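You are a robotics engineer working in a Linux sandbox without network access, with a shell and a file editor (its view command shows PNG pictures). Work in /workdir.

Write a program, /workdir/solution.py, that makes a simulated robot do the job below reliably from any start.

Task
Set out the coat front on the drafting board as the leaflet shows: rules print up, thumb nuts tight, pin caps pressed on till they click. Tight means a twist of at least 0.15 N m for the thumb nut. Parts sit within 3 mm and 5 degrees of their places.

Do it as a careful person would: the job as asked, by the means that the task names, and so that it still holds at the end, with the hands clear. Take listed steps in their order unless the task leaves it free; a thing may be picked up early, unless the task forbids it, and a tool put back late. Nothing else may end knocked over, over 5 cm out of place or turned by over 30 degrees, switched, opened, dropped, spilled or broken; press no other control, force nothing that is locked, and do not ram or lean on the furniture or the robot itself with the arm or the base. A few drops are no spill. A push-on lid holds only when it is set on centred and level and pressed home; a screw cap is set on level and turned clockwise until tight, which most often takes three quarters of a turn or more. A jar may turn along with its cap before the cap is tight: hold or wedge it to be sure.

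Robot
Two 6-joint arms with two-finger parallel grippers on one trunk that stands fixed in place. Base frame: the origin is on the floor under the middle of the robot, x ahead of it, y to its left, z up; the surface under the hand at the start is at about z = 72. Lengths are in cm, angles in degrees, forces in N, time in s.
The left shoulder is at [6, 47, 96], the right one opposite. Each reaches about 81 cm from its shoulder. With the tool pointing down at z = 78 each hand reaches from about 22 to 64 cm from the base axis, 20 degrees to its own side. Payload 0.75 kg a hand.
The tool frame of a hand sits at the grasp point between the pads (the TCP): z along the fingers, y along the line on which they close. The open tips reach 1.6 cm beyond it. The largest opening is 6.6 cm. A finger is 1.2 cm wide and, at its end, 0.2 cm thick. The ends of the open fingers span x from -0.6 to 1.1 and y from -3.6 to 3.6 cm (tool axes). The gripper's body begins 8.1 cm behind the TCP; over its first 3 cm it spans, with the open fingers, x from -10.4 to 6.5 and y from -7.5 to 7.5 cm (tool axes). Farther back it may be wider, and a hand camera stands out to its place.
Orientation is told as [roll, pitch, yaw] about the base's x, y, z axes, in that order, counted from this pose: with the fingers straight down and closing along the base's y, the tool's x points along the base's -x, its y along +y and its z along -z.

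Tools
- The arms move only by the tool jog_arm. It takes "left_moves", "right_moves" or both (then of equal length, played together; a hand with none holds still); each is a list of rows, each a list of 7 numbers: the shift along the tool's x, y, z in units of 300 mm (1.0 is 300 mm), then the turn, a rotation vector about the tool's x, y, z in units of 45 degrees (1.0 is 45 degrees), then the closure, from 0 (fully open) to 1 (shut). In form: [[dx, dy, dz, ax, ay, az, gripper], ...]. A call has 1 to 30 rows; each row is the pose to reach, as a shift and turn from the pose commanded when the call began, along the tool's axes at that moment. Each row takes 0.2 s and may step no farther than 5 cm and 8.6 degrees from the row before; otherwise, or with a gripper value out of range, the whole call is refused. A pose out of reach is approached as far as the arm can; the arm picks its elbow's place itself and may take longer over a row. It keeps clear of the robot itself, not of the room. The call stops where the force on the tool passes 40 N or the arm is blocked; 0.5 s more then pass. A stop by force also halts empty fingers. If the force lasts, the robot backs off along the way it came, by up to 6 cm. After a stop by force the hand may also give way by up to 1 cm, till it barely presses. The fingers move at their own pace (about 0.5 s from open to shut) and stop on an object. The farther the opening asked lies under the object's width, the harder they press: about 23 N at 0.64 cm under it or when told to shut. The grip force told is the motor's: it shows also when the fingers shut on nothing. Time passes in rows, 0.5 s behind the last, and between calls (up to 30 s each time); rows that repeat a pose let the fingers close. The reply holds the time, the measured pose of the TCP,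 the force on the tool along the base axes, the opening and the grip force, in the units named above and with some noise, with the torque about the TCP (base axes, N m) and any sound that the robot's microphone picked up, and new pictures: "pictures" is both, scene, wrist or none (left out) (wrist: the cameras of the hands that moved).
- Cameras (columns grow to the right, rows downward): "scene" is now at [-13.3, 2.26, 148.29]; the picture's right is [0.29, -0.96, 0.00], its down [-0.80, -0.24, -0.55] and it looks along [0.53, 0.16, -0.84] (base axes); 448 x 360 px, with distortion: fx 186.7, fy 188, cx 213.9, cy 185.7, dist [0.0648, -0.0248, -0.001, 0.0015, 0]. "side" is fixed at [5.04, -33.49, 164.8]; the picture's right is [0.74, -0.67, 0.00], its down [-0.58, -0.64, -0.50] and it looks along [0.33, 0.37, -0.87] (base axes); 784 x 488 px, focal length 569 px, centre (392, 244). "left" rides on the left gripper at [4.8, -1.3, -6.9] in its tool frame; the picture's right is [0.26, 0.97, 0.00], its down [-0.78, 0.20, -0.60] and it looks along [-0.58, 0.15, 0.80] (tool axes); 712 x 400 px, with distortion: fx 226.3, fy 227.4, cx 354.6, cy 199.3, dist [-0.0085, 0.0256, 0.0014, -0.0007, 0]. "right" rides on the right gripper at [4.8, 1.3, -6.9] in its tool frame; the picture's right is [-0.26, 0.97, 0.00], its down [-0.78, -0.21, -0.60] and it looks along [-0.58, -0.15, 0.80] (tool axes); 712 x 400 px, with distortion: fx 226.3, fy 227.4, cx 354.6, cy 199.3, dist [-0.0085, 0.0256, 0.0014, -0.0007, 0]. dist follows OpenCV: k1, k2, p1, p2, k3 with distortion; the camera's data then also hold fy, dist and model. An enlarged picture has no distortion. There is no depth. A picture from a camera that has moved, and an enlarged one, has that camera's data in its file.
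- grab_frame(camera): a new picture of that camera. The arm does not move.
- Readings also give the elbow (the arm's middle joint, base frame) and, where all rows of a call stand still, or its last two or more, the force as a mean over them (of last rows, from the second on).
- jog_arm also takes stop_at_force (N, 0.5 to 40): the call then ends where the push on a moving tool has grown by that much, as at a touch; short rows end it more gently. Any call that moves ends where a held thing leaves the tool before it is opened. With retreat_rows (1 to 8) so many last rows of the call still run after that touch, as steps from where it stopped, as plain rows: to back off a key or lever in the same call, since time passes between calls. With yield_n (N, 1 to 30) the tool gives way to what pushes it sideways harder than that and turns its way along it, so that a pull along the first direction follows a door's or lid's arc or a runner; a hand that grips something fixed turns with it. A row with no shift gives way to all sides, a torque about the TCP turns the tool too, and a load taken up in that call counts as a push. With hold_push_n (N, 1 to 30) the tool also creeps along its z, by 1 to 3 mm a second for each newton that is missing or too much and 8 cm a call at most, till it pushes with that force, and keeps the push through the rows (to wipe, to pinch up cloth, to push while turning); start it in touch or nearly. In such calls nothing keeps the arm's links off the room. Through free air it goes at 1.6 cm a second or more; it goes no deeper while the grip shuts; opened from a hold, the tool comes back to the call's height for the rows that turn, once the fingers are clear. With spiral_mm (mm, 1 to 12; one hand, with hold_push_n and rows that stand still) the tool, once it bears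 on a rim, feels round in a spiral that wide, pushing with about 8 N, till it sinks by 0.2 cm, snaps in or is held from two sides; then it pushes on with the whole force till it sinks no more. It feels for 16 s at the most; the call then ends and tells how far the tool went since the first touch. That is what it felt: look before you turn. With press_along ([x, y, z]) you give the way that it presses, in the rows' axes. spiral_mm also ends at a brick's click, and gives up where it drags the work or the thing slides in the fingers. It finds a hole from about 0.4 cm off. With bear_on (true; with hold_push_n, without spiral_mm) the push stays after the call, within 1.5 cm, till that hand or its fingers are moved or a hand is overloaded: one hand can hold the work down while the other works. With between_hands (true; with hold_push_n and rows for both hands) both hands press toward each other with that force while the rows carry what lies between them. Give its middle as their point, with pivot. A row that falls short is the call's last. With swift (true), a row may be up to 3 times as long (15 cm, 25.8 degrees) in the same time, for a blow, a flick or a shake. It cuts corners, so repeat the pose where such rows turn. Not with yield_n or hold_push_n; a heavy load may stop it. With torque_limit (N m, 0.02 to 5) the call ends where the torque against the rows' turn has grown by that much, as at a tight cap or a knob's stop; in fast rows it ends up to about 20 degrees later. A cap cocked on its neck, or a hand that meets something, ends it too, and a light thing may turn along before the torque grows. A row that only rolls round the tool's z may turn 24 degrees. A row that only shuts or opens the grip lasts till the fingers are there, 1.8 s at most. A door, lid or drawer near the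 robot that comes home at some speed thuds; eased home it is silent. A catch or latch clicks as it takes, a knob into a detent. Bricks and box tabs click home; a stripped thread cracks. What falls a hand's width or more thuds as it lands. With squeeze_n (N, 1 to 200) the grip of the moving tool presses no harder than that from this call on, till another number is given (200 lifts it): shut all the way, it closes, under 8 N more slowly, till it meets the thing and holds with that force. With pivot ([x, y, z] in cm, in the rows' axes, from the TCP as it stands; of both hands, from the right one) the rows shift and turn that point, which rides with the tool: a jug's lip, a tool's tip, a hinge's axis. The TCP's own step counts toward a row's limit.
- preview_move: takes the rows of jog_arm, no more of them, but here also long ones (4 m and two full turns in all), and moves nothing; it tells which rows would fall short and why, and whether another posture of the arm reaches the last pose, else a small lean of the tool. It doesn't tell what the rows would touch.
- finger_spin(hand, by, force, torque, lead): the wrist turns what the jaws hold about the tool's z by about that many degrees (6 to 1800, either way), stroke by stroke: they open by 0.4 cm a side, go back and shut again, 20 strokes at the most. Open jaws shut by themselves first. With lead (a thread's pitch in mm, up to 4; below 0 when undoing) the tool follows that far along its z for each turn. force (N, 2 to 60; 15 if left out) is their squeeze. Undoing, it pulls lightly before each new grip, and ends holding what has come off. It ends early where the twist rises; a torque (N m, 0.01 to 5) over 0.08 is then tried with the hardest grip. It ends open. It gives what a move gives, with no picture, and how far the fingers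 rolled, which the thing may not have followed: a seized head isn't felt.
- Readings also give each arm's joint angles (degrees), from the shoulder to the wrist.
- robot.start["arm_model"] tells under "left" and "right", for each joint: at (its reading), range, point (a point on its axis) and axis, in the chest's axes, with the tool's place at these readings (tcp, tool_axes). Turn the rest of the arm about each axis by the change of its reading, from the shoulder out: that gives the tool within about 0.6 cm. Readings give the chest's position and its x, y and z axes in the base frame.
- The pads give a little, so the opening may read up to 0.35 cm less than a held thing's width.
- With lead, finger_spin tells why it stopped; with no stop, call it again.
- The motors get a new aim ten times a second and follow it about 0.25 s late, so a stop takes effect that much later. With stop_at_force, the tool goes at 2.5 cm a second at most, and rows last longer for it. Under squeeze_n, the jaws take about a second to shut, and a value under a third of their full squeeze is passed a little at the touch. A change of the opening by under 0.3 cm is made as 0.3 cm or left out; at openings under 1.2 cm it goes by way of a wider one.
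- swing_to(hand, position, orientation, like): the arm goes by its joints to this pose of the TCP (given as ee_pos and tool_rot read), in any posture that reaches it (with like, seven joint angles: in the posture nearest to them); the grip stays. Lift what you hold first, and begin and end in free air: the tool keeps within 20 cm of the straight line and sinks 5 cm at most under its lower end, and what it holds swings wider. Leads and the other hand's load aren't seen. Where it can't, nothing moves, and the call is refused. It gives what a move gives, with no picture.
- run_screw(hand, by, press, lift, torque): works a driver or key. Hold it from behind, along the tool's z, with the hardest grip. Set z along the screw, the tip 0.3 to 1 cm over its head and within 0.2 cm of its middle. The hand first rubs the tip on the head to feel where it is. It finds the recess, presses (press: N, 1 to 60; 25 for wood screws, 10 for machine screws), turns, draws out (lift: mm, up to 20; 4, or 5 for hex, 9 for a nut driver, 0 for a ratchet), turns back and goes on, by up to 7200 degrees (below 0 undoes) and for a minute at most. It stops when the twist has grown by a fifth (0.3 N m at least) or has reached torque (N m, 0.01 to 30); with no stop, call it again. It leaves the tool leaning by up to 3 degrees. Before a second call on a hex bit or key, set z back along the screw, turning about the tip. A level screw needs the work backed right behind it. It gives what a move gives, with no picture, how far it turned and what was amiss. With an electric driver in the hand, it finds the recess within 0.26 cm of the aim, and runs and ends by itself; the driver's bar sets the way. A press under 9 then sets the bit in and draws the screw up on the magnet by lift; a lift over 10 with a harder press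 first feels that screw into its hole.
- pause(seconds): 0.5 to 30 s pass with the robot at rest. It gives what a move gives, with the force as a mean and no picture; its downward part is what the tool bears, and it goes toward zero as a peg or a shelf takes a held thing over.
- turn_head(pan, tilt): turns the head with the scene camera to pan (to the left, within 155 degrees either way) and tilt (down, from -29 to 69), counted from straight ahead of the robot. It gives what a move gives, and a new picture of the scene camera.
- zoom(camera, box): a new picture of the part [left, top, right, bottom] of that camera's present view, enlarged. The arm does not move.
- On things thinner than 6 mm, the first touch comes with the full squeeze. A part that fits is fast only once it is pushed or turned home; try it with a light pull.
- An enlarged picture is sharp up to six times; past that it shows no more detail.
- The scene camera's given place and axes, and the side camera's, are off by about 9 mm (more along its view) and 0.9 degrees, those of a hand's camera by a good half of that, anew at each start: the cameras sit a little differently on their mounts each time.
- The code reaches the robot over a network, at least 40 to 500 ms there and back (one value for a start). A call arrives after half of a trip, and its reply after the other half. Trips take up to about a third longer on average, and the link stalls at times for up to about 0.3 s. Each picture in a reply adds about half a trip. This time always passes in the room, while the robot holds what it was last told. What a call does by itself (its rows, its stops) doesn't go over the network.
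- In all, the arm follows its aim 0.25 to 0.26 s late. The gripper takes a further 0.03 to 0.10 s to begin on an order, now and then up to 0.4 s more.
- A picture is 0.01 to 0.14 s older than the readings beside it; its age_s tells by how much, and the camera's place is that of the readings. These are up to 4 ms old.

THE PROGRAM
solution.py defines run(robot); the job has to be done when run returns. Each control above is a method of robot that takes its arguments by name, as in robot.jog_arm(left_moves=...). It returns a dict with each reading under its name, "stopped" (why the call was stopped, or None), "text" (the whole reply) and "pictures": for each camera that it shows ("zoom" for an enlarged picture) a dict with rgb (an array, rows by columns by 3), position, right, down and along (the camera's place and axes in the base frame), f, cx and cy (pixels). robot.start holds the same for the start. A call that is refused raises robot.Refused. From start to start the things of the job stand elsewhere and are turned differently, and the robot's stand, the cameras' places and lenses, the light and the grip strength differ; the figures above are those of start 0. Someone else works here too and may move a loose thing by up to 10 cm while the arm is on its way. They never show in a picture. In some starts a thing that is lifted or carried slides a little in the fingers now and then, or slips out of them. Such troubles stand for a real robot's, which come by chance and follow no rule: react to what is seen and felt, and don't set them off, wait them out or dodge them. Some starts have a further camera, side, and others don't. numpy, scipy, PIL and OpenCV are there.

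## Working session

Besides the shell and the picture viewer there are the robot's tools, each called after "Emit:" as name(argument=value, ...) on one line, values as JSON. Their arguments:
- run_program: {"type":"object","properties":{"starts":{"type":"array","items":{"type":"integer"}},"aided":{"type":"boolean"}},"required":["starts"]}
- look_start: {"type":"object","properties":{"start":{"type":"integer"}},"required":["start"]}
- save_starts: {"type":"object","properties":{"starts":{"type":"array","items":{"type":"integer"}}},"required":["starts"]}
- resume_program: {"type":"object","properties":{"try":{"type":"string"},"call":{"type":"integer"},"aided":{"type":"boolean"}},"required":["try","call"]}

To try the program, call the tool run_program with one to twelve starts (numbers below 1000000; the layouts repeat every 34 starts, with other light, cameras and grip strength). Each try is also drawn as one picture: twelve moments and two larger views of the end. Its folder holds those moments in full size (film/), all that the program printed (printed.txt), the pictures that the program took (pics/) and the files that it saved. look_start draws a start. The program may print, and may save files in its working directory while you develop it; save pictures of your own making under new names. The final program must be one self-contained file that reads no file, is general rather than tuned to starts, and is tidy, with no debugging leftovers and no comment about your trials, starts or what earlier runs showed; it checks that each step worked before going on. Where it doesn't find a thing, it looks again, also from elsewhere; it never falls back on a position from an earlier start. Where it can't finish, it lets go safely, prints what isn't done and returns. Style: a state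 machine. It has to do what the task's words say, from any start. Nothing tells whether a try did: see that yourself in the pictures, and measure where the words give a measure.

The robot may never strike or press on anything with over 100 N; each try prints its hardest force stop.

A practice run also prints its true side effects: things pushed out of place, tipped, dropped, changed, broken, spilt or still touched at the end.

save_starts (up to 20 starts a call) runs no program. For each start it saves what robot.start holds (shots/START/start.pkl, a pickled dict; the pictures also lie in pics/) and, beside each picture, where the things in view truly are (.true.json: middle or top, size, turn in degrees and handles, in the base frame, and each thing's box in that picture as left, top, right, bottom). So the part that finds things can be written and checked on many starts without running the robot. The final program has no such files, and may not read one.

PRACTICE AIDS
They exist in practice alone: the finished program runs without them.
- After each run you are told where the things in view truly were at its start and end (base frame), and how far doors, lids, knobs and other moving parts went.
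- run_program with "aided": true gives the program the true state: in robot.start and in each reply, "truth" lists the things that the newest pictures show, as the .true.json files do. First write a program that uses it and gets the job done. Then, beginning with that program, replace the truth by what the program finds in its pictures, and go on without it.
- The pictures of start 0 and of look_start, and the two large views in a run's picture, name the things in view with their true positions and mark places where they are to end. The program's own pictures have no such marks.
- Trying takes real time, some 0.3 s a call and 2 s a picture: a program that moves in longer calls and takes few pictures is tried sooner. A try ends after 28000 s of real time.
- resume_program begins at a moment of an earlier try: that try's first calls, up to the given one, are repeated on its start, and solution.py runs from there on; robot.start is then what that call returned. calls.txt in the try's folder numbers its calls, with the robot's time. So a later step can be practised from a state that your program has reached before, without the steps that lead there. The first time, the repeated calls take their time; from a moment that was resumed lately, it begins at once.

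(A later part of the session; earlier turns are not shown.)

View /workdir/tmp/m1.png

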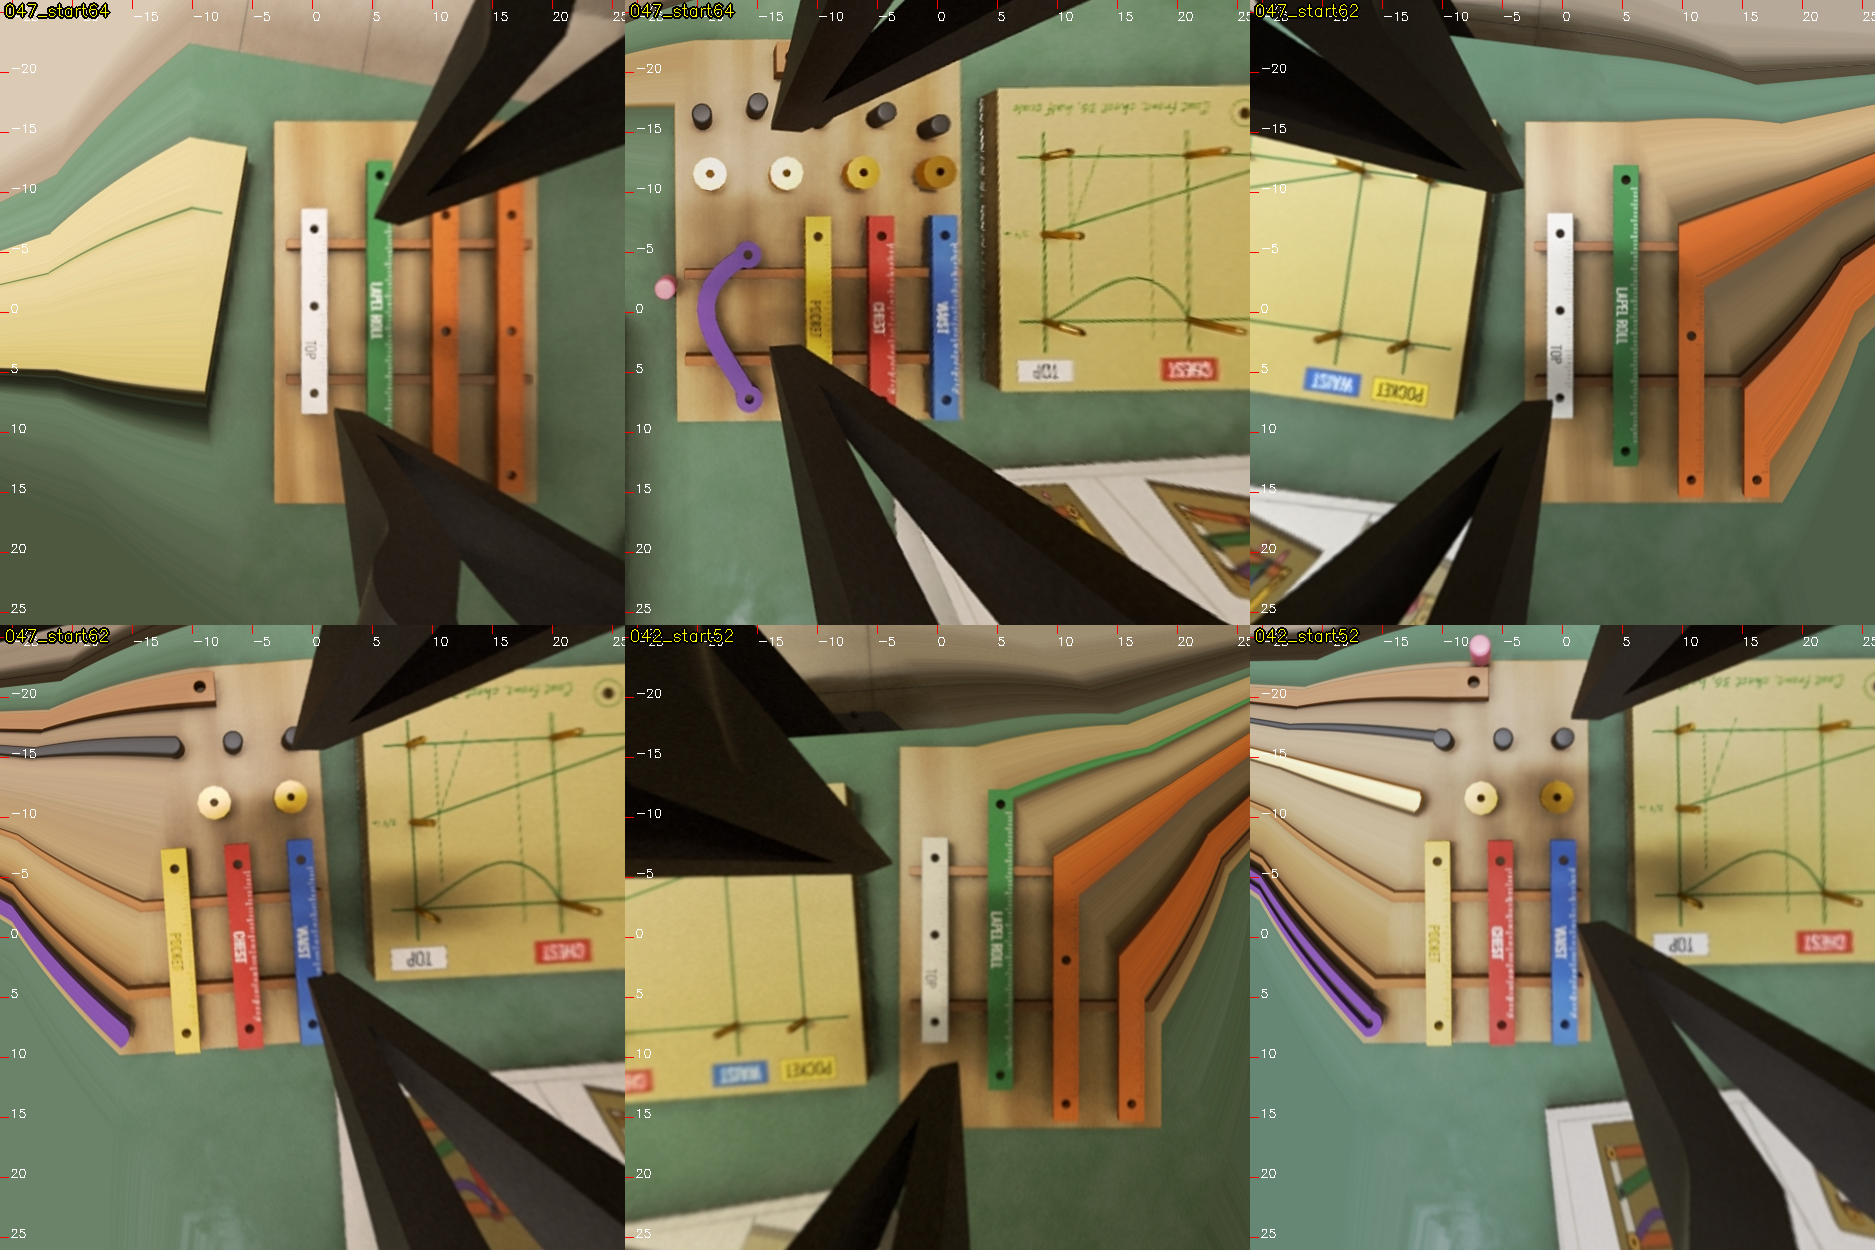

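```bash
cd /workdir; wc src/*.py; cat build.py; cat src/10_geometry.py src/20_view.py
```

```text
   185    935   6483 src/10_geometry.py
   145    977   7457 src/20_view.py
   126    849   7019 src/30_board.py
   323   1793  15301 src/40_arm.py
    76    600   4504 src/45_setup.py
   353   2629  20429 src/50_parts.py
   137    918   7287 src/60_scene.py
   148   1182   9198 src/70_plan.py
   749   4532  40044 src/80_job.py
    88    519   4508 src/debug.py
  2330  14934 122230 total
import sys,glob,re
# build.py [experiment.py | --final]: joins src/NN_*.py into solution.py
text=''.join(open(f).read() for f in sorted(glob.glob('/workdir/src/[0-9]*.py')))
arg=sys.argv[1] if len(sys.argv)>1 else ''
if arg=='--final':
    text=''.join(l for l in text.splitlines(True) if not l.rstrip().endswith('#D'))
else:
    text+=open('/workdir/src/debug.py').read()
    open('/workdir/dev/lib.py','w').write(text)
    if arg: text+='\n'+(open('/workdir/dev/x_base.py').read() if 'main' not in arg else '')+open(arg).read()
open('/workdir/solution.py','w').write(text)
compile(text,'solution.py','exec')
print(len(text.splitlines()),'lines')
from collections import Counter, namedtuple
from copy import copy
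from enum import Enum

import cv2
import numpy as np

cv2.setNumThreads(1)

# ----------------------------------------------------------------------------
# Rigid-body helpers (cm, radians; a twist is a shift and a turn in world axes)
# ----------------------------------------------------------------------------

DEG = np.pi / 180
UP = np.array([0.0, 0.0, 1.0])
DOWNWARD = np.diag([-1.0, 1.0, -1.0])


def pose(R=np.eye(3), p=(0, 0, 0)):
    T = np.eye(4)
    T[:3, :3], T[:3, 3] = R, p
    return T


def inv(T):
    return pose(T[:3, :3].T, -T[:3, :3].T @ T[:3, 3])


def apply(T, points):
    return np.asarray(points, float) @ T[:3, :3].T + T[:3, 3]


def turn(vector):
    return cv2.Rodrigues(np.array(vector, float))[0]


def rot(axis, angle):
    """Rotation about axis 0, 1 or 2, for one angle or an array of them."""
    R = np.zeros(np.shape(angle) + (3, 3))
    i, j = (axis + 1) % 3, (axis + 2) % 3
    R[..., axis, axis] = 1
    R[..., i, i] = R[..., j, j] = np.cos(angle)
    R[..., j, i] = np.sin(angle)
    R[..., i, j] = -np.sin(angle)
    return R


def rotvec(R):
    sine = np.array([R[2, 1] - R[1, 2], R[0, 2] - R[2, 0], R[1, 0] - R[0, 1]]) / 2
    size, cosine = np.linalg.norm(sine), (np.trace(R) - 1) / 2
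    if cosine < -0.9:
        return cv2.Rodrigues(np.ascontiguousarray(R))[0].ravel()
    return sine * np.arctan2(size, cosine) / max(size, 1e-12)


def nudged(T, twist):
    return pose(turn(twist[3:]) @ T[:3, :3], T[:3, 3] + twist[:3])


def twist_between(A, B):
    return np.r_[B[:3, 3] - A[:3, 3], rotvec(B[:3, :3] @ A[:3, :3].T)]


def shifted(T, shift):
    return pose(T[:3, :3], T[:3, 3] + shift)


def raised(T, height):
    return shifted(T, height * UP)


def flat(x, y, z, yaw=0.0):
    return pose(rot(2, yaw), (x, y, z))


def heading(vector):
    return np.arctan2(vector[1], vector[0])


def wrap(angle):
    return (angle + np.pi) % (2 * np.pi) - np.pi


def spun(T, like):
    """The pose T turned about its own z until it is nearest to the pose like."""
    M = T[:3, :3].T @ like[:3, :3]
    return T @ flat(0, 0, 0, np.arctan2(M[1, 0] - M[0, 1], M[0, 0] + M[1, 1]))


def poses(R, p):
    T = np.zeros(np.broadcast_shapes(R.shape[:-2], p.shape[:-1]) + (4, 4))
    T[..., :3, :3], T[..., :3, 3], T[..., 3, 3] = R, p, 1
    return T


def carry(T, points):
    """The points under each of many poses."""
    return points @ np.swapaxes(T[..., :3, :3], -1, -2) + T[..., None, :3, 3]


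def grid(*axes):
    return np.stack(np.meshgrid(*axes, indexing='ij'), -1).reshape(-1, len(axes))


def tool_down(yaw, tilt=0.0):
    """Fingers down, their tips swung out by tilt toward the heading yaw."""
    return rot(2, yaw) @ rot(1, -np.asarray(tilt)) @ DOWNWARD


def twists_about(centre, axes, point):
    """Twists at point (columns) for unit shifts along, and turns about, axes through centre."""
    J = np.zeros((6, 6))
    J[:3, :3] = J[3:, 3:] = axes
    J[:3, 3:] = np.cross(axes.T, point - centre).T
    return J


def stiffness(cm, degrees):
    """Information matrix of a pose that is known to within so many cm and degrees."""
    return np.diag(np.r_[np.ones(3) * cm, np.ones(3) * degrees * DEG] ** -2.0)


# ----------------------------------------------------------------------------
# Arm kinematics. Joints: azimuth, shoulder, elbow, forearm roll, wrist, hand roll
# ----------------------------------------------------------------------------

UPPER_ARM = np.array([5.955, 0.0, 30.0])
FOREARM, HAND = 30.0, 19.97
FLANGE = np.array([[0.0, 0, 1], [0, 1, 0], [-1, 0, 0]])
TIP, PAD = 1.6, 0.33  # the middle of the fingertips, along the tool's z and x


def forward(shoulder, q):
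    """The tool's pose, and a point on and the direction of each joint's axis."""
    base = rot(2, q[0])
    upper = base @ rot(1, q[1])
    fore = upper @ rot(1, q[2] - np.pi / 2) @ rot(0, q[3])
    hand = fore @ rot(1, q[4]) @ rot(0, q[5])
    elbow = shoulder + upper @ UPPER_ARM
    wrist = elbow + FOREARM * fore[:, 0]
    points = np.array([shoulder, shoulder, elbow, wrist, wrist, wrist])
    axes = np.array([UP, base[:, 1], base[:, 1], fore[:, 0], fore[:, 1], hand[:, 0]])
    return pose(hand @ FLANGE, wrist + HAND * hand[:, 0]), points, axes


def inverse(shoulder, T, bend=1.0):
    """Elbow-up joint angles, and the wrist's distance from the shoulder, for one pose or many."""
    d = T[..., :3, 3] - HAND * T[..., :3, 2] - shoulder
    span, upper = np.linalg.norm(d, axis=-1), np.linalg.norm(UPPER_ARM)
    offset = np.arctan2(UPPER_ARM[0], UPPER_ARM[2])
    fold = np.arccos(np.clip((span ** 2 - upper ** 2 - FOREARM ** 2) / (2 * upper * FOREARM), -1, 1))
    azimuth = np.arctan2(d[..., 1], d[..., 0])
    pitch = (np.arctan2(np.hypot(d[..., 0], d[..., 1]), d[..., 2]) - offset
             - np.arctan2(FOREARM * np.sin(fold), upper + FOREARM * np.cos(fold)))
    fore = rot(2, azimuth) @ rot(1, pitch + fold + offset - np.pi / 2)
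    W = np.swapaxes(fore, -1, -2) @ T[..., :3, :3] @ FLANGE.T
    return np.stack([azimuth, pitch, fold + offset,
                     np.arctan2(bend * W[..., 1, 0], -bend * W[..., 2, 0]),
                     bend * np.arccos(np.clip(W[..., 0, 0], -1, 1)),
                     np.arctan2(bend * W[..., 0, 1], bend * W[..., 0, 2])], -1), span


# Sections of a finger: tool z, half its width, and its inner and outer face beyond half the opening.
FINGER = np.array([[-8.1, 2.7, 0.9, 2.7], [-4.5, 2.8, 0.62, 2.6], [-2.0, 1.85, 0.36, 1.7],
                   [0.0, 1.1, 0.16, 0.8], [TIP, 0.58, 0.0, 0.25]])


def finger_section(z):
    return [np.interp(z, FINGER[:, 0], FINGER[:, k]) for k in (1, 2, 3)]


def finger_points(opening, play=0.0):
    """Points on the fingers, in the tool frame, as they open by play from the given opening."""
    sections = []
    for z in (TIP, 1.0, 0.3, -0.5, -1.4, -2.4, -3.4, -4.5):
        half, inner, outer = finger_section(z)
        faces = opening / 2 + np.array([inner, outer + play / 2])
        sections.append(grid(PAD + half * np.linspace(-1, 1, 3 if z > 0 else 4), np.r_[faces, -faces], [z]))
    return np.vstack(sections)


# Points on the gripper's body, its camera, its cable bracket and the wrist.
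BODY = np.vstack([grid([-3.3, 3.3], np.linspace(-7.5, 7.5, 7), [-8.1]), grid([5.0], [-2.5, 0, 2.5], [-6.8]),
                  grid([6.6], [-2.5, 0, 2.5], [-8.3]), grid([-10.8, -8], [-2.3, 0, 2.3], [-10, -14]),
                  grid([-3.5, 3.5], [-3.5, 3.5], [-12, -22])])


# ----------------------------------------------------------------------------
# Pictures, and fitting a model's edges to them
# ----------------------------------------------------------------------------

class View:
    """A picture with its camera's pose; for a hand camera also the hand's."""

    def __init__(self, picture):
        self.rgb = np.ascontiguousarray(picture['rgb'])
        self.focal = np.array([picture['f'], picture.get('fy', picture['f'])])
        self.centre = np.array([picture['cx'], picture['cy']]) - 0.5
        self.dist = np.array(picture.get('dist', np.zeros(5)), float)
        u, _, vt = np.linalg.svd(np.array([picture[k] for k in ('right', 'down', 'along')], float).T)
        self.told = self.camera = pose(u @ vt, picture['position'])
        self.tool = self.opening = self.q = self.covered = None
        self.log = np.log(self.rgb.astype(np.float32) + 12)

    def project(self, points):
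        P = apply(inv(self.camera), points)
        depth = np.maximum(P[..., 2], 0.01)
        x, y, k = P[..., 0] / depth, P[..., 1] / depth, self.dist
        r = np.minimum(x * x + y * y, 4)
        gain = 1 + r * (k[0] + r * k[1])
        bend = (x * x + y * y) < 4
        return np.stack([x * gain + bend * (2 * k[2] * x * y + k[3] * (r + 2 * x * x)),
                         y * gain + bend * (k[2] * (r + 2 * y * y) + 2 * k[3] * x * y)], -1) * self.focal + self.centre

    def behind_fingers(self, points, margin):
        tool = inv(self.tool)
        start, eye = apply(tool, points), apply(tool, self.camera[:3, 3])
        depth = np.linspace(TIP, eye[2] + 0.3, 28)
        share = (depth - start[:, 2:]) / (eye[2] - start[:, 2:])
        x, y = (start[:, k:k + 1] + share * (eye[k] - start[:, k:k + 1]) for k in (0, 1))
        x, y = np.abs(x - PAD), np.abs(y) - self.opening / 2
        half, inner, outer = finger_section(depth)
        return ((share > 0) & (x < half + margin) & (y > inner - margin) & (y < outer + margin)).any(1)

    def shows(self, points, margin=0.15):
        """Which points lie inside the picture, and not behind this hand's own fingers."""
        u = self.project(points)
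        seen = ((u > 3) & (u < np.array(self.rgb.shape[1::-1]) - 4)).all(-1)
        if self.covered is not None:
            seen[seen] = self.covered[u[seen, 1].astype(int), u[seen, 0].astype(int)] == 0
        if self.tool is not None and seen.any():
            seen[seen] = ~self.behind_fingers(np.asarray(points)[seen], margin)
        return seen

    def beneath(self, things):
        """The same view, which no longer shows what these things cover."""
        view, mask = copy(self), np.zeros(self.rgb.shape[:2], np.uint8)
        for thing in things:
            thing.shape.paint(mask, self, thing.T)
        view.covered = cv2.dilate(mask, np.ones((7, 7)))
        return view

    def sample(self, image, pixels):
        pixels = np.clip(pixels, -9, 9999).astype(np.float32)
        return cv2.remap(image, pixels[..., 0], pixels[..., 1], cv2.INTER_LINEAR, borderMode=cv2.BORDER_REPLICATE)

    def plan(self, image, centre, half, scale):
        """The level square around centre seen from above (rows along x), and its points."""
        steps = np.arange(-round(half * scale), round(half * scale) + 1) / scale
        points = grid(steps, steps, [0]).reshape(len(steps), len(steps), 3) + centre
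        return self.sample(image, self.project(points)), points


class Fit:
    """A pose fitted to a picture, with its information matrix and the share of edges that agree."""

    def __init__(self, T, information=np.zeros((6, 6)), kinds=np.zeros(0, int), agrees=np.zeros(0, bool)):
        self.T, self.information, self.kinds, self.agrees = T, information, kinds, agrees
        self.seen, self.agreeing = len(agrees), int(agrees.sum())
        self.share = self.agreeing / max(self.seen, 1)
        self.merit = self.in_sight = 0.0

    def __lt__(self, other):
        return self.merit < other.merit


def fit_edges(view, model, T, prior, reaches, anchor=None):
    """Moves the pose T until the model's edges lie on the picture's.

    The model gives edge points with their direction and outward normal, and scores the
    profiles across them. prior ties the pose to anchor; reaches are search widths in pixels.
    """
    anchor = T if anchor is None else anchor
    for reach in reaches:
        points, along, outward, kinds = model.edges(view, T)
        if len(points) < 6:
            return Fit(T)
        world = apply(T, points)
        pixels = view.project(world)
        slope = np.stack([view.project(world + 1e-3 * e) - pixels for e in np.eye(3)], -1) * 1e3
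        tangent = np.einsum('nij,nj->ni', slope, along @ T[:3, :3].T)
        tangent /= np.linalg.norm(tangent, axis=1, keepdims=True) + 1e-9
        normal = tangent[:, ::-1] * [-1, 1]
        scale = np.einsum('ni,nij,nj->n', normal, slope, outward @ T[:3, :3].T)
        normal *= np.where(scale < 0, -1, 1)[:, None]
        offsets = np.arange(-reach - 6, reach + 6.1, 0.5)
        line = pixels[:, None] + normal[:, None] * offsets[:, None]
        profiles = sum(view.sample(model.image(view), line + side * tangent[:, None]) for side in (-1, 0, 1)) / 3
        score, strength = model.score(profiles, np.arange(12, len(offsets) - 12), kinds, np.abs(scale))
        before, at, after = score[:, :-2], score[:, 1:-1], score[:, 2:]
        peaks = np.where((at >= before) & (at > after), strength[:, 1:-1], 0)
        places = offsets[13:-13] + 0.25 * np.clip((after - before) / np.maximum(2 * at - before - after, 1e-6), -1, 1)
        gradient = np.einsum('ni,nij->nj', normal, slope)
        spread, rows = max(0.3 * reach, 0.8), np.arange(len(points))
        for _ in range(4):
            world = apply(T, points)
            now = ((view.project(world) - pixels) * normal).sum(1)
            votes = peaks * np.exp(-0.5 * ((places - now[:, None]) / spread) ** 2)
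            best = votes.argmax(1)
            miss, vote = places[rows, best] - now, votes[rows, best]
            weight = vote / (vote + 0.15) / (spread ** 2 + miss ** 2)
            J = np.c_[gradient, np.cross(world - T[:3, 3], gradient)]
            information = J.T @ (J * weight[:, None])
            T = nudged(T, np.linalg.solve(information + prior, J.T @ (weight * miss) + prior @ twist_between(T, anchor)))
    agrees = (vote > 0.1) & (np.abs(miss) < 1.0 + view.focal[0] / 2000)
    fit = Fit(T, information, kinds, agrees)
    fit.marks = (view.project(apply(T, points)), agrees)  #D
    return fit


def polyline(corners, step, closed=False):
    """Evenly spaced points along a plane polyline with their direction and right-hand normal."""
    corners = np.array(corners, float)
    pieces = []
    for a, b in zip(corners, np.roll(corners, -1, 0)[:None if closed else -1]):
        length = np.linalg.norm(b - a)
        count = max(1, round(length / step))
        d = (b - a) / length
        xy = a + (np.arange(count)[:, None] + 0.5) / count * (b - a)
        pieces.append(np.c_[xy, np.tile([0, d[0], d[1], 0, d[1], -d[0], 0], (count, 1))])
    return np.vstack(pieces)


def circle(centre, radius, count, start=0.0, sweep=2 * np.pi):
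    angles = start + sweep * np.arange(count) / count
    return np.array(centre) + radius * np.c_[np.cos(angles), np.sin(angles)]


def rectangle(centre, length, width):
    return np.array(centre) + np.array([[1, 1], [-1, 1], [-1, -1], [1, -1]]) * [length / 2, width / 2]
```

```bash
cd /workdir; cat src/30_board.py src/40_arm.py
```

```text
# ----------------------------------------------------------------------------
# The drafting board. Its frame: middle of the top face, x toward TOP, y toward the labels
# ----------------------------------------------------------------------------

TABLE_Z, BOARD_Z = 72.0, 74.0
BOARD_SIZE = (34.0, 24.0)
TOP, CHEST, WAIST, POCKET, SIDE, FRONT = 13.5, 2.1, -7.1, -12.5, 6.5, -6.5
PINS = {(TOP, SIDE): 2.3, (TOP, -0.4): 2.3, (TOP, FRONT): 1.8, (CHEST, SIDE): 2.3, (CHEST, FRONT): 1.8,
        (WAIST, SIDE): 1.8, (WAIST, FRONT): 2.3, (POCKET, SIDE): 1.8, (POCKET, FRONT): 1.8}
PIN_WIDTH = 0.6
STUDS = [pin for pin in PINS if pin[0] in (TOP, POCKET) and pin[1] in (SIDE, FRONT)]
BUTTONHOLES = [(-2.5, -9.8), (-8.8, -9.8)]
PRINTED = ([[(x, -8.5), (x, 9.0)] for x in (TOP, CHEST, WAIST, POCKET)]
           + [[(-16.0, y), (15.5, y)] for y in (SIDE, FRONT)] + [[(WAIST, FRONT), (TOP, -0.4)]])
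LABEL = ((WAIST, 10.4), 4.4, 1.8)


class Board:
    """The board's printed lines, its outline and the rules laid on it, as an edge model."""
    LINE, RIM, PATCH, RULE = range(4)

    def __init__(self, things):
        self.T, self.things, self.found_at, self.adrift = None, things, [], False
        groups = ([(polyline(line, 0.4), self.LINE) for line in PRINTED]
                  + [(polyline(rectangle((0, 0), *BOARD_SIZE), 0.6, True), self.RIM)]
                  + [(polyline(rectangle(*LABEL), 0.4, True), self.PATCH)]
                  + [(polyline(circle(hole, 0.45, 10), 1, True), self.PATCH) for hole in BUTTONHOLES])
        samples = np.vstack([group for group, _ in groups])
        kinds = np.concatenate([np.full(len(group), kind) for group, kind in groups])
        free = np.linalg.norm(samples[:, None, :2] - np.array(list(PINS)), axis=2).min(1) > 0.9
        self.samples, self.kinds = samples[free], kinds[free]

    def corners(self):
        return apply(self.T, np.c_[rectangle((0, 0), *BOARD_SIZE), np.zeros(4)])

    def under(self, point, margin=0.0):
        return (np.abs(apply(inv(self.T), point)[:2]) < np.array(BOARD_SIZE) / 2 + margin).all()

    def ground(self, point):
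        """About how high the surface is on which a part at a point lies: the board with its rules, or a tray."""
        return BOARD_Z + 0.15 if self.under(point) else TABLE_Z + 0.8

    def image(self, view):
        return view.log

    def edges(self, view, T):
        hidden, groups = np.zeros(view.rgb.shape[:2], np.uint8), []

        def add(rows, kinds):
            u = view.project(apply(T, rows[:, :3])).astype(int)
            keep = cv2.dilate(hidden, np.ones((9, 9)))[u[:, 1], u[:, 0]] == 0
            groups.append((rows[keep], kinds[keep]))

        for k in np.argsort([-thing.T[2, 3] for thing in self.things]):
            thing = self.things[k]
            local = inv(self.T) @ thing.T
            if thing.place and thing.place.done and isinstance(thing.shape, Plate):
                points, along, outward, kinds = thing.shape.edges(view, T @ local)
                rows = np.c_[apply(local, points), along @ local[:3, :3].T, outward @ local[:3, :3].T]
                rows = rows[kinds == Plate.OUTLINE][::2]
                add(rows, np.full(len(rows), self.RULE + k))
            if self.under(thing.middle, thing.shape.radius + 3):
                thing.shape.paint(hidden, view, T @ local)
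        seen = view.shows(apply(T, self.samples[:, :3]), 0.3)
        add(self.samples[seen], self.kinds[seen])
        rows, kinds = (np.concatenate(column) for column in zip(*groups))
        return rows[:, :3], rows[:, 3:6], rows[:, 6:], kinds

    def score(self, profiles, at, kinds, scale):
        rows, red = np.arange(len(profiles))[:, None], profiles[..., 0]
        smooth, total = cv2.blur(red, (3, 1)), np.cumsum(red, 1)
        wide = np.clip(np.round(0.16 * scale + 3), 3, 10).astype(int)[:, None]
        core = np.maximum(wide // 2 - 1, 1)
        middle = (total[rows, at + core] - total[rows, at - core - 1]) / (2 * core + 1)
        left, right = smooth[rows, at - wide], smooth[rows, at + wide]
        line = (left + right) / 2 - middle - 0.3 * np.abs(left - right)
        level = np.exp(smooth)
        step = (level[:, at - 2] - level[:, at + 2]) / np.maximum(level[:, at - 6], level[:, at + 6])
        score = np.choose(kinds[:, None], [line, step, -step], mode='clip')
        strength = np.clip((score - 0.05) / 0.2, 0, 1)
        for kind in np.unique(kinds[kinds >= self.RULE]):
            own, shape = kinds == kind, self.things[kind - self.RULE].shape
            score[own], strength[own] = shape.score(profiles[own], at, np.full(own.sum(), shape.OUTLINE), scale[own])
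        return score, strength

    def follow(self, view):
        """Fits the board in a view; if it has been pushed or slid (adrift), it is moved with all that lies on it."""
        fit = fit_edges(view, self, self.T, stiffness(0.5, 1.0), (6, 3, 2))
        if fit.seen > 100 and fit.share < 0.65:
            for guess in [self.T] + self.guesses(view, self.T[:3, 3], 31)[:2]:
                other = fit_edges(view, self, guess, stiffness(1, 1), (16, 8, 4, 2))
                if other.agreeing > max(100, 1.3 * fit.agreeing) and other.share > 0.65:
                    fit = other
            log('!! board doubted', fit.seen, fit.agreeing, tw(twist_between(self.T, fit.T)))  #D
        T = flat(*fit.T[:2, 3], BOARD_Z, heading(fit.T[:2, 0]))
        moved = np.abs(apply(T @ inv(self.T), self.corners()) - self.corners()).max()
        doubt = 0.2 + 0.02 * np.linalg.norm(view.camera[:3, 3] - T[:3, 3])
        if fit.agreeing > 100 and fit.share > 0.65 and (moved > doubt or self.adrift):
            log('!! BOARD MOVED', fit.seen, fit.agreeing, tw(twist_between(self.T, fit.T)))  #D
            self.move_to(T)
            self.adrift = False
        return fit

    def move_to(self, T):
        for thing in self.things:
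            if self.under(thing.middle):
                thing.T = T @ inv(self.T) @ thing.T
        self.T = T

    def guesses(self, view, centre, half):
        """Poses of the board in the square around centre, by matching its drawing; best first."""
        scale = 3
        plan, points = view.plan(cv2.GaussianBlur(view.log[..., 0], (0, 0), 0.7), centre, half, scale)
        plan = np.clip(cv2.GaussianBlur(plan - cv2.medianBlur(plan, 5), (0, 0), 1), -0.1, 0.02)
        ink = self.samples[self.kinds == self.LINE, :2]
        found, size = [], 19 * scale
        for yaw in np.arange(0, 360, 3) * DEG:
            drawing = np.zeros((2 * size + 1, 2 * size + 1), np.float32)
            spots = np.round(ink @ rot(2, yaw)[:2, :2].T * scale).astype(int) + size
            drawing[spots[:, 0], spots[:, 1]] = -1
            match = cv2.matchTemplate(plan, cv2.GaussianBlur(drawing, (0, 0), 1), cv2.TM_CCOEFF_NORMED)
            row, column = np.unravel_index(match.argmax(), match.shape)
            found.append((match.max(), flat(*points[row + size, column + size], yaw)))
        return [T for _, T in sorted(found, key=lambda entry: -entry[0])]


# ----------------------------------------------------------------------------
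# One arm: calibration against the board, and motion that allows for joint friction
# ----------------------------------------------------------------------------

SHOULDER = np.array([6.0, 47.0, 96.0])  # the left one
FULL_OPENING = 6.6
WRIST_SPAN = 60.2
JOINT_RANGE = np.array([[-174, -103, 18, -174, -104, -174], [174, 69.8, 177, 174, 125, 174]]) * DEG
JOINT_STIFFNESS = np.array([34000, 34000, 34000, 6000, 6000, 6000])  # N cm for each radian


class Mishap(Exception):
    """Something went wrong on the way: the hand met an obstacle or lost what it held."""


class Resistance(Mishap):
    """A turn has met the torque that it was to stop at."""


class Slip(Mishap):
    """The part has left the fingers."""


class Calibration:
    """Joint offsets, camera mount and base offset of one arm, from its pictures of the board."""
    SPREAD = np.r_[np.full(6, 2.5 * DEG), np.full(3, 0.5), np.full(3, 0.6 * DEG),
                   1.5, 1.5, 1.0, 0.4 * DEG, 0.4 * DEG, 2 * DEG]
    MISFIT = np.linalg.inv(stiffness(0.04, 0.1))

    def __init__(self, shoulder):
        self.shoulder = shoulder
        self.x = np.zeros(18)
        self.sightings = []
        self.local = None

    def base(self):
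        return nudged(flat(*self.shoulder), self.x[12:]) @ flat(*-self.shoulder)

    def modelled(self, q):
        return self.base() @ forward(self.shoulder, q + self.x[:6])[0]

    def leftover(self, T):
        """What the last picture showed beyond the model; it fades with the distance from there."""
        if self.local is None:
            return np.zeros(6)
        where, twist = self.local
        apart = twist_between(where, T)
        return twist * np.exp(-(apart[:3] @ apart[:3]) / 12 ** 2 - (apart[3:] @ apart[3:]) / 0.5 ** 2)

    def tool(self, q):
        T = self.modelled(q)
        return nudged(T, self.leftover(T))

    def postures(self, T):
        """Joint readings and wrist spans for many tool poses."""
        q, span = inverse(self.shoulder, inv(self.base()) @ T)
        return q - self.x[:6], span

    def joints(self, T):
        """The joint readings at which the tool truly has the pose T, or comes nearest to it."""
        return np.clip(self.postures(nudged(T, -self.leftover(T)))[0], *JOINT_RANGE)

    def camera(self, tool, mount):
        return tool @ mount @ nudged(np.eye(4), self.x[6:12])

    def compare(self, sighting):
        """How far a sighting puts the board off, the derivative of that, and its uncertainty."""
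        q, mount, seen, covariance, board = sighting
        base, origin = self.base(), board[:3, 3]
        tool, points, axes = forward(self.shoulder, q + self.x[:6])
        tool, points, axes = base @ tool, apply(base, points), axes @ base[:3, :3].T
        camera = self.camera(tool, mount)
        J = np.hstack([np.vstack([np.cross(axes, origin - points).T, axes.T]),
                       twists_about(camera[:3, 3], camera[:3, :3], origin),
                       twists_about(self.shoulder, np.eye(3), origin)])
        lever = twists_about(tool[:3, 3], np.eye(3), origin)
        weight = np.linalg.inv(covariance + lever @ self.MISFIT @ lever.T)
        return twist_between(camera @ seen, board), J, weight, lever

    def learn(self, view, fit, board):
        covariance = np.linalg.inv(fit.information + stiffness(20, 60))
        sighting = (view.q, view.mount, inv(view.camera) @ fit.T, covariance, board)
        self.sightings = self.sightings[:14] + self.sightings[14:][-40:] + [sighting]
        for _ in range(3 if len(self.sightings) < 14 else 1):
            A, b = np.diag(self.SPREAD ** -2), -self.x / self.SPREAD ** 2
            for each in self.sightings:
                miss, J, weight, _ = self.compare(each)
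                trust = 1 if len(self.sightings) < 4 else 1 / (1 + miss @ weight @ miss / 30)
                A += trust * J.T @ weight @ J
                b += trust * J.T @ weight @ miss
            self.x = self.x + np.linalg.solve(A, b)
        miss, _, weight, lever = self.compare(sighting)
        self.local = self.modelled(view.q), self.MISFIT @ lever.T @ weight @ miss


class Slack:
    """How far each joint's command must lead it: its sag under gravity, and friction against its motion."""

    def __init__(self):
        self.x = np.array([[0, 0, -1.3, 0.3], [0, -1.2, -1.3, 0.7], [0, -0.3, 0, 0.45],
                           [0, 0, 0, 0.15], [0, -0.3, 0, 0.15], [0, 0, 0, 0.25]])[:, [0, 1, 3]] * DEG
        self.P = np.tile(np.diag(np.array([0.05, 0.3, 0.15]) * DEG) ** 2, (6, 1, 1))

    def terms(self, shoulder, q, sense):
        tool, points, axes = forward(shoulder, q)
        masses = [(points[2], 1.0, 2), (points[3], 1.0, 3), ((points[3] + tool[:3, 3]) / 2, 1.6, 5)]
        load = sum(weight * (np.arange(6) < carried_by) * np.einsum('ij,ij->i', axes, np.cross(at - points, -UP))
                   for at, weight, carried_by in masses)
        return np.c_[np.ones(6), load / [1, 150, 60, 16, 16, 1], sense]

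    def lead(self, terms):
        return (self.x * terms).sum(1)

    def learn(self, terms, lead, joints):
        for j in np.flatnonzero(joints):
            self.P[j, 0, 0] += (0.05 * DEG) ** 2
            spread = self.P[j] @ terms[j]
            gain = spread / (terms[j] @ spread + (0.1 * DEG) ** 2)
            self.x[j] += gain * (lead[j] - self.x[j] @ terms[j])
            self.P[j] -= np.outer(gain, spread)

    def forget(self):
        self.x[:, 0] = 0
        self.P[:, 0, :] = self.P[:, :, 0] = 0
        self.P[:, 0, 0] = (self.x[:, 2] + 0.1 * DEG) ** 2


class Arm:
    """Moves one hand to true poses, and takes pictures with it."""

    def __init__(self, robot, name, board):
        self.robot, self.name, self.board = robot, name, board
        self.side = 1 if name == 'left' else -1
        self.shoulder = SHOULDER * [1, self.side, 1]
        self.calibration, self.slack = Calibration(self.shoulder), Slack()
        self.closure, self.clicked = 0.0, False
        self.load = self.hold = self.mount = None
        self.read(robot.start)
        self.lose_command()

    def read(self, reply):
        self.reply = reply
        roll, pitch, yaw = np.array(reply[self.name + '_tool_rot']) * DEG
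        self.told = pose(rot(2, yaw) @ rot(1, pitch) @ rot(0, roll) @ DOWNWARD, reply[self.name + '_ee_pos'])
        q = np.array(reply[self.name + '_joint angles'])[[0, 1, 3, 4, 5, 6]] * DEG
        q[[0, 3, 5]] *= -self.side
        exact = inverse(self.shoulder, self.told, np.copysign(1, q[4]))[0]
        self.q = exact if np.abs(exact - q).max() < 0.6 * DEG else q
        self.opening = reply[self.name + '_opening']
        self.force = np.array(reply[self.name + '_contact_force'])

    def call(self, control, **arguments):
        self.read(getattr(self.robot, control)(**arguments))
        self.clicked |= any(word in str(self.reply.get('heard')) for word in ('snap', 'click'))
        return self.reply

    def lose_command(self):
        """After the robot has set the command itself, it is estimated anew from the readings."""
        self.slack.forget()
        self.command = self.q + self.slack.lead(self.slack.terms(self.shoulder, self.q, np.zeros(6)))

    @property
    def tool(self):
        return self.calibration.tool(self.q)

    @property
    def held(self):
        """The pose of the part in the hand."""
        return self.tool @ inv(self.hold)

    @property
    def lowest(self):
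        """The height of the shut fingers' lowest point."""
        return apply(self.tool, finger_points(0))[:, 2].min()

    def set_opening(self, opening):
        self.closure = float(np.clip(1 - opening / FULL_OPENING, 0, 1))

    def grip(self, opening):
        self.set_opening(opening)
        self.wait(2)

    def play(self, commands, **options):
        """Sends joint commands as rows of jog_arm."""
        commands = self.within_limits([np.clip(q, *JOINT_RANGE) for q in commands])
        while commands:
            start = inv(forward(self.shoulder, self.command)[0])
            steps = [start @ forward(self.shoulder, q)[0] for q in commands[:30]]
            rows = [np.r_[T[:3, 3] / 30, rotvec(T[:3, :3]) / (45 * DEG), self.closure].tolist() for T in steps]
            reply = self.call('jog_arm', **{self.name + '_moves': rows}, **(options if len(commands) <= 30 else {}))
            self.command, commands = commands[:30][-1], commands[30:]
            if reply['stopped'] or 'out of reach' in reply['text']:
                self.lose_command()
                why = str(reply['stopped'] or 'a pose was out of reach')
                raise (Slip if 'left the tool' in why else Resistance if 'torque' in why else Mishap)(why)
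        if self.load and self.opening < self.load.shape.width - 1.0:
            raise Slip('the fingers have shut on nothing')

    def route(self, start, goal, pace):
        """Joint angles along a straight line of the TCP, one for each row, easing out at the end."""
        A, B = forward(self.shoulder, start)[0], forward(self.shoulder, goal)[0]
        way = twist_between(A, B)
        length = max(np.linalg.norm(way[:3]) / pace, np.linalg.norm(way[3:]) / (6.5 * DEG),
                     np.abs(goal - start)[[0, 3, 4, 5]].sum() / (7.5 * DEG))
        if length <= 0.35:
            return [goal]
        count = int(np.ceil(length + 1.2))
        steps = np.minimum(1, np.minimum(np.arange(count) * 0.5 + 0.6, np.arange(count)[::-1] * 0.5 + 0.25))
        path = []
        for share in np.cumsum(steps)[:-1] / steps.sum():
            between = start + share * (goal - start)
            T = forward(self.shoulder, between)[0]
            T[:3, 3] = A[:3, 3] + share * way[:3]
            wrist = T[:3, 3] - HAND * T[:3, 2] - self.shoulder
            T[:3, 3] -= wrist * max(0, 1 - WRIST_SPAN / np.linalg.norm(wrist))
            q = inverse(self.shoulder, T, np.copysign(1, between[4]))[0]
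            path.append(between + wrap(q - between))
        return path + [goal]

    def move(self, *goals, pace=4.0, **options):
        """Goes through the true tool poses given; pace is in cm for each row."""
        path = [self.q]
        for goal in goals:
            path += self.route(path[-1], self.calibration.joints(goal), pace)
        self.follow(path[1:], **options)

    def follow(self, path, touching=False, dwell=0, **options):
        """Goes through joint angles, one set for each row; in free air it learns the slack from the outcome."""
        lead, commands, before = self.command - self.q, [], self.q
        for previous, q in zip([before] + path, path):
            moving = np.abs(q - previous) > 0.025 * DEG
            terms = self.slack.terms(self.shoulder, q, np.sign(q - previous))
            lead = np.where(moving, self.slack.lead(terms), lead)
            commands.append(q + lead)
        self.play(commands + commands[-1:] * dwell, **options)
        if not touching:
            self.slack.learn(terms, self.command - self.q, moving)
        trace_move(self, before, path[-1], terms, moving, not touching)  #D

    def strain(self, point, force):
        """What to add to the joint commands so that a point of the tool bears on something with that much more force."""
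        _, points, axes = forward(self.shoulder, self.q + self.calibration.x[:6])
        return np.cross(axes, point - points) @ force / JOINT_STIFFNESS

    def push_down(self, point, newtons):
        self.play([self.command + share * self.strain(point, -newtons * UP) for share in (0.5, 1, 1)])

    def rub(self, point, newtons):
        """Works a point of the tool, which bears on something, to and fro in several directions."""
        strains = [self.strain(point, np.r_[way, 0]) for way in circle((0, 0), newtons, 8)[[0, 2, 1, 3]]]
        self.play([self.command + share * strain for strain in strains for share in (1, 1, 0, -1, -1, 0)])

    def within_limits(self, commands):
        """Halves the steps that are too long for one row."""
        result, waiting = [self.command], commands[::-1]
        while waiting:
            way = twist_between(forward(self.shoulder, result[-1])[0], forward(self.shoulder, waiting[-1])[0])
            if np.linalg.norm(way[:3]) < 4.7 and np.linalg.norm(way[3:]) < 8 * DEG:
                result.append(waiting.pop())
            else:
                waiting.append((result[-1] + waiting[-1]) / 2)
        return result[1:]

    def settle(self, goal, cm=0.08, degrees=0.6, tries=6):
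        """Corrects the pose until the readings agree with the goal."""
        for _ in range(tries):
            miss = twist_between(self.tool, goal)
            if np.linalg.norm(miss[:3]) < cm and np.linalg.norm(miss[3:]) < degrees * DEG:
                return True
            self.move(goal, pace=1.0)
        return False

    def wait(self, rows=1, **options):
        self.play([self.command] * rows, **options)

    def swing(self, T):
        """Goes by the joints to a pose as the robot reads it; this also makes the command known."""
        R = T[:3, :3] @ DOWNWARD
        angles = np.array([np.arctan2(R[2, 1], R[2, 2]), -np.arcsin(R[2, 0]), np.arctan2(R[1, 0], R[0, 0])])
        q = inverse(self.shoulder, T)[0]
        like = np.insert(q * [-self.side, 1, 1, -self.side, 1, -self.side], 2, 0)
        self.call('swing_to', hand=self.name, position=T[:3, 3].tolist(),
                  orientation=(angles / DEG).tolist(), like=(like / DEG).tolist())
        self.slack.forget()
        self.command = q

    def place_view(self, view):
        view.tool = self.calibration.tool(view.q)
        view.camera = self.calibration.camera(view.tool, view.mount)
        if self.load:
            self.load.T = view.tool @ inv(self.hold)

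    def snapshot(self):
        """The hand camera's view, from the last reply if that has one."""
        if self.name not in self.reply.get('pictures', {}):
            self.wait(pictures='wrist')
        view = View(self.reply.pop('pictures')[self.name])
        view.q, view.opening = self.q, self.opening
        view.mount = self.mount = inv(forward(self.shoulder, self.q)[0]) @ view.told
        self.place_view(view)
        return view

    def enlarge(self, view, point, radius):
        """An enlarged picture of what lies within radius of a point; the hand has not moved since view."""
        half = np.clip(radius * view.focal[0] / max(apply(inv(view.camera), point)[2], 3), 34, 150) * np.array([1.78, 1])
        corner = np.clip(view.project(point) - half, 0, np.array(view.rgb.shape[1::-1]) - 2 * half)
        box = np.r_[corner, corner + 2 * half].astype(int).tolist()
        close = View(self.robot.zoom(camera=self.name, box=box)['pictures']['zoom'])
        drift = view.camera @ inv(view.told) @ close.told @ inv(view.camera)
        close.camera, close.tool, close.opening = drift @ view.camera, drift @ view.tool, view.opening
        return close

    def look(self):
        """A view whose camera pose is corrected by the board, if enough of that is in sight."""
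        view = self.snapshot()
        fit = self.board.follow(view)
        if fit.agreeing > 40 and fit.share > 0.55:
            self.calibration.learn(view, fit, self.board.T)
            self.place_view(view)
        view.board_fit = fit  #D
        return view
```

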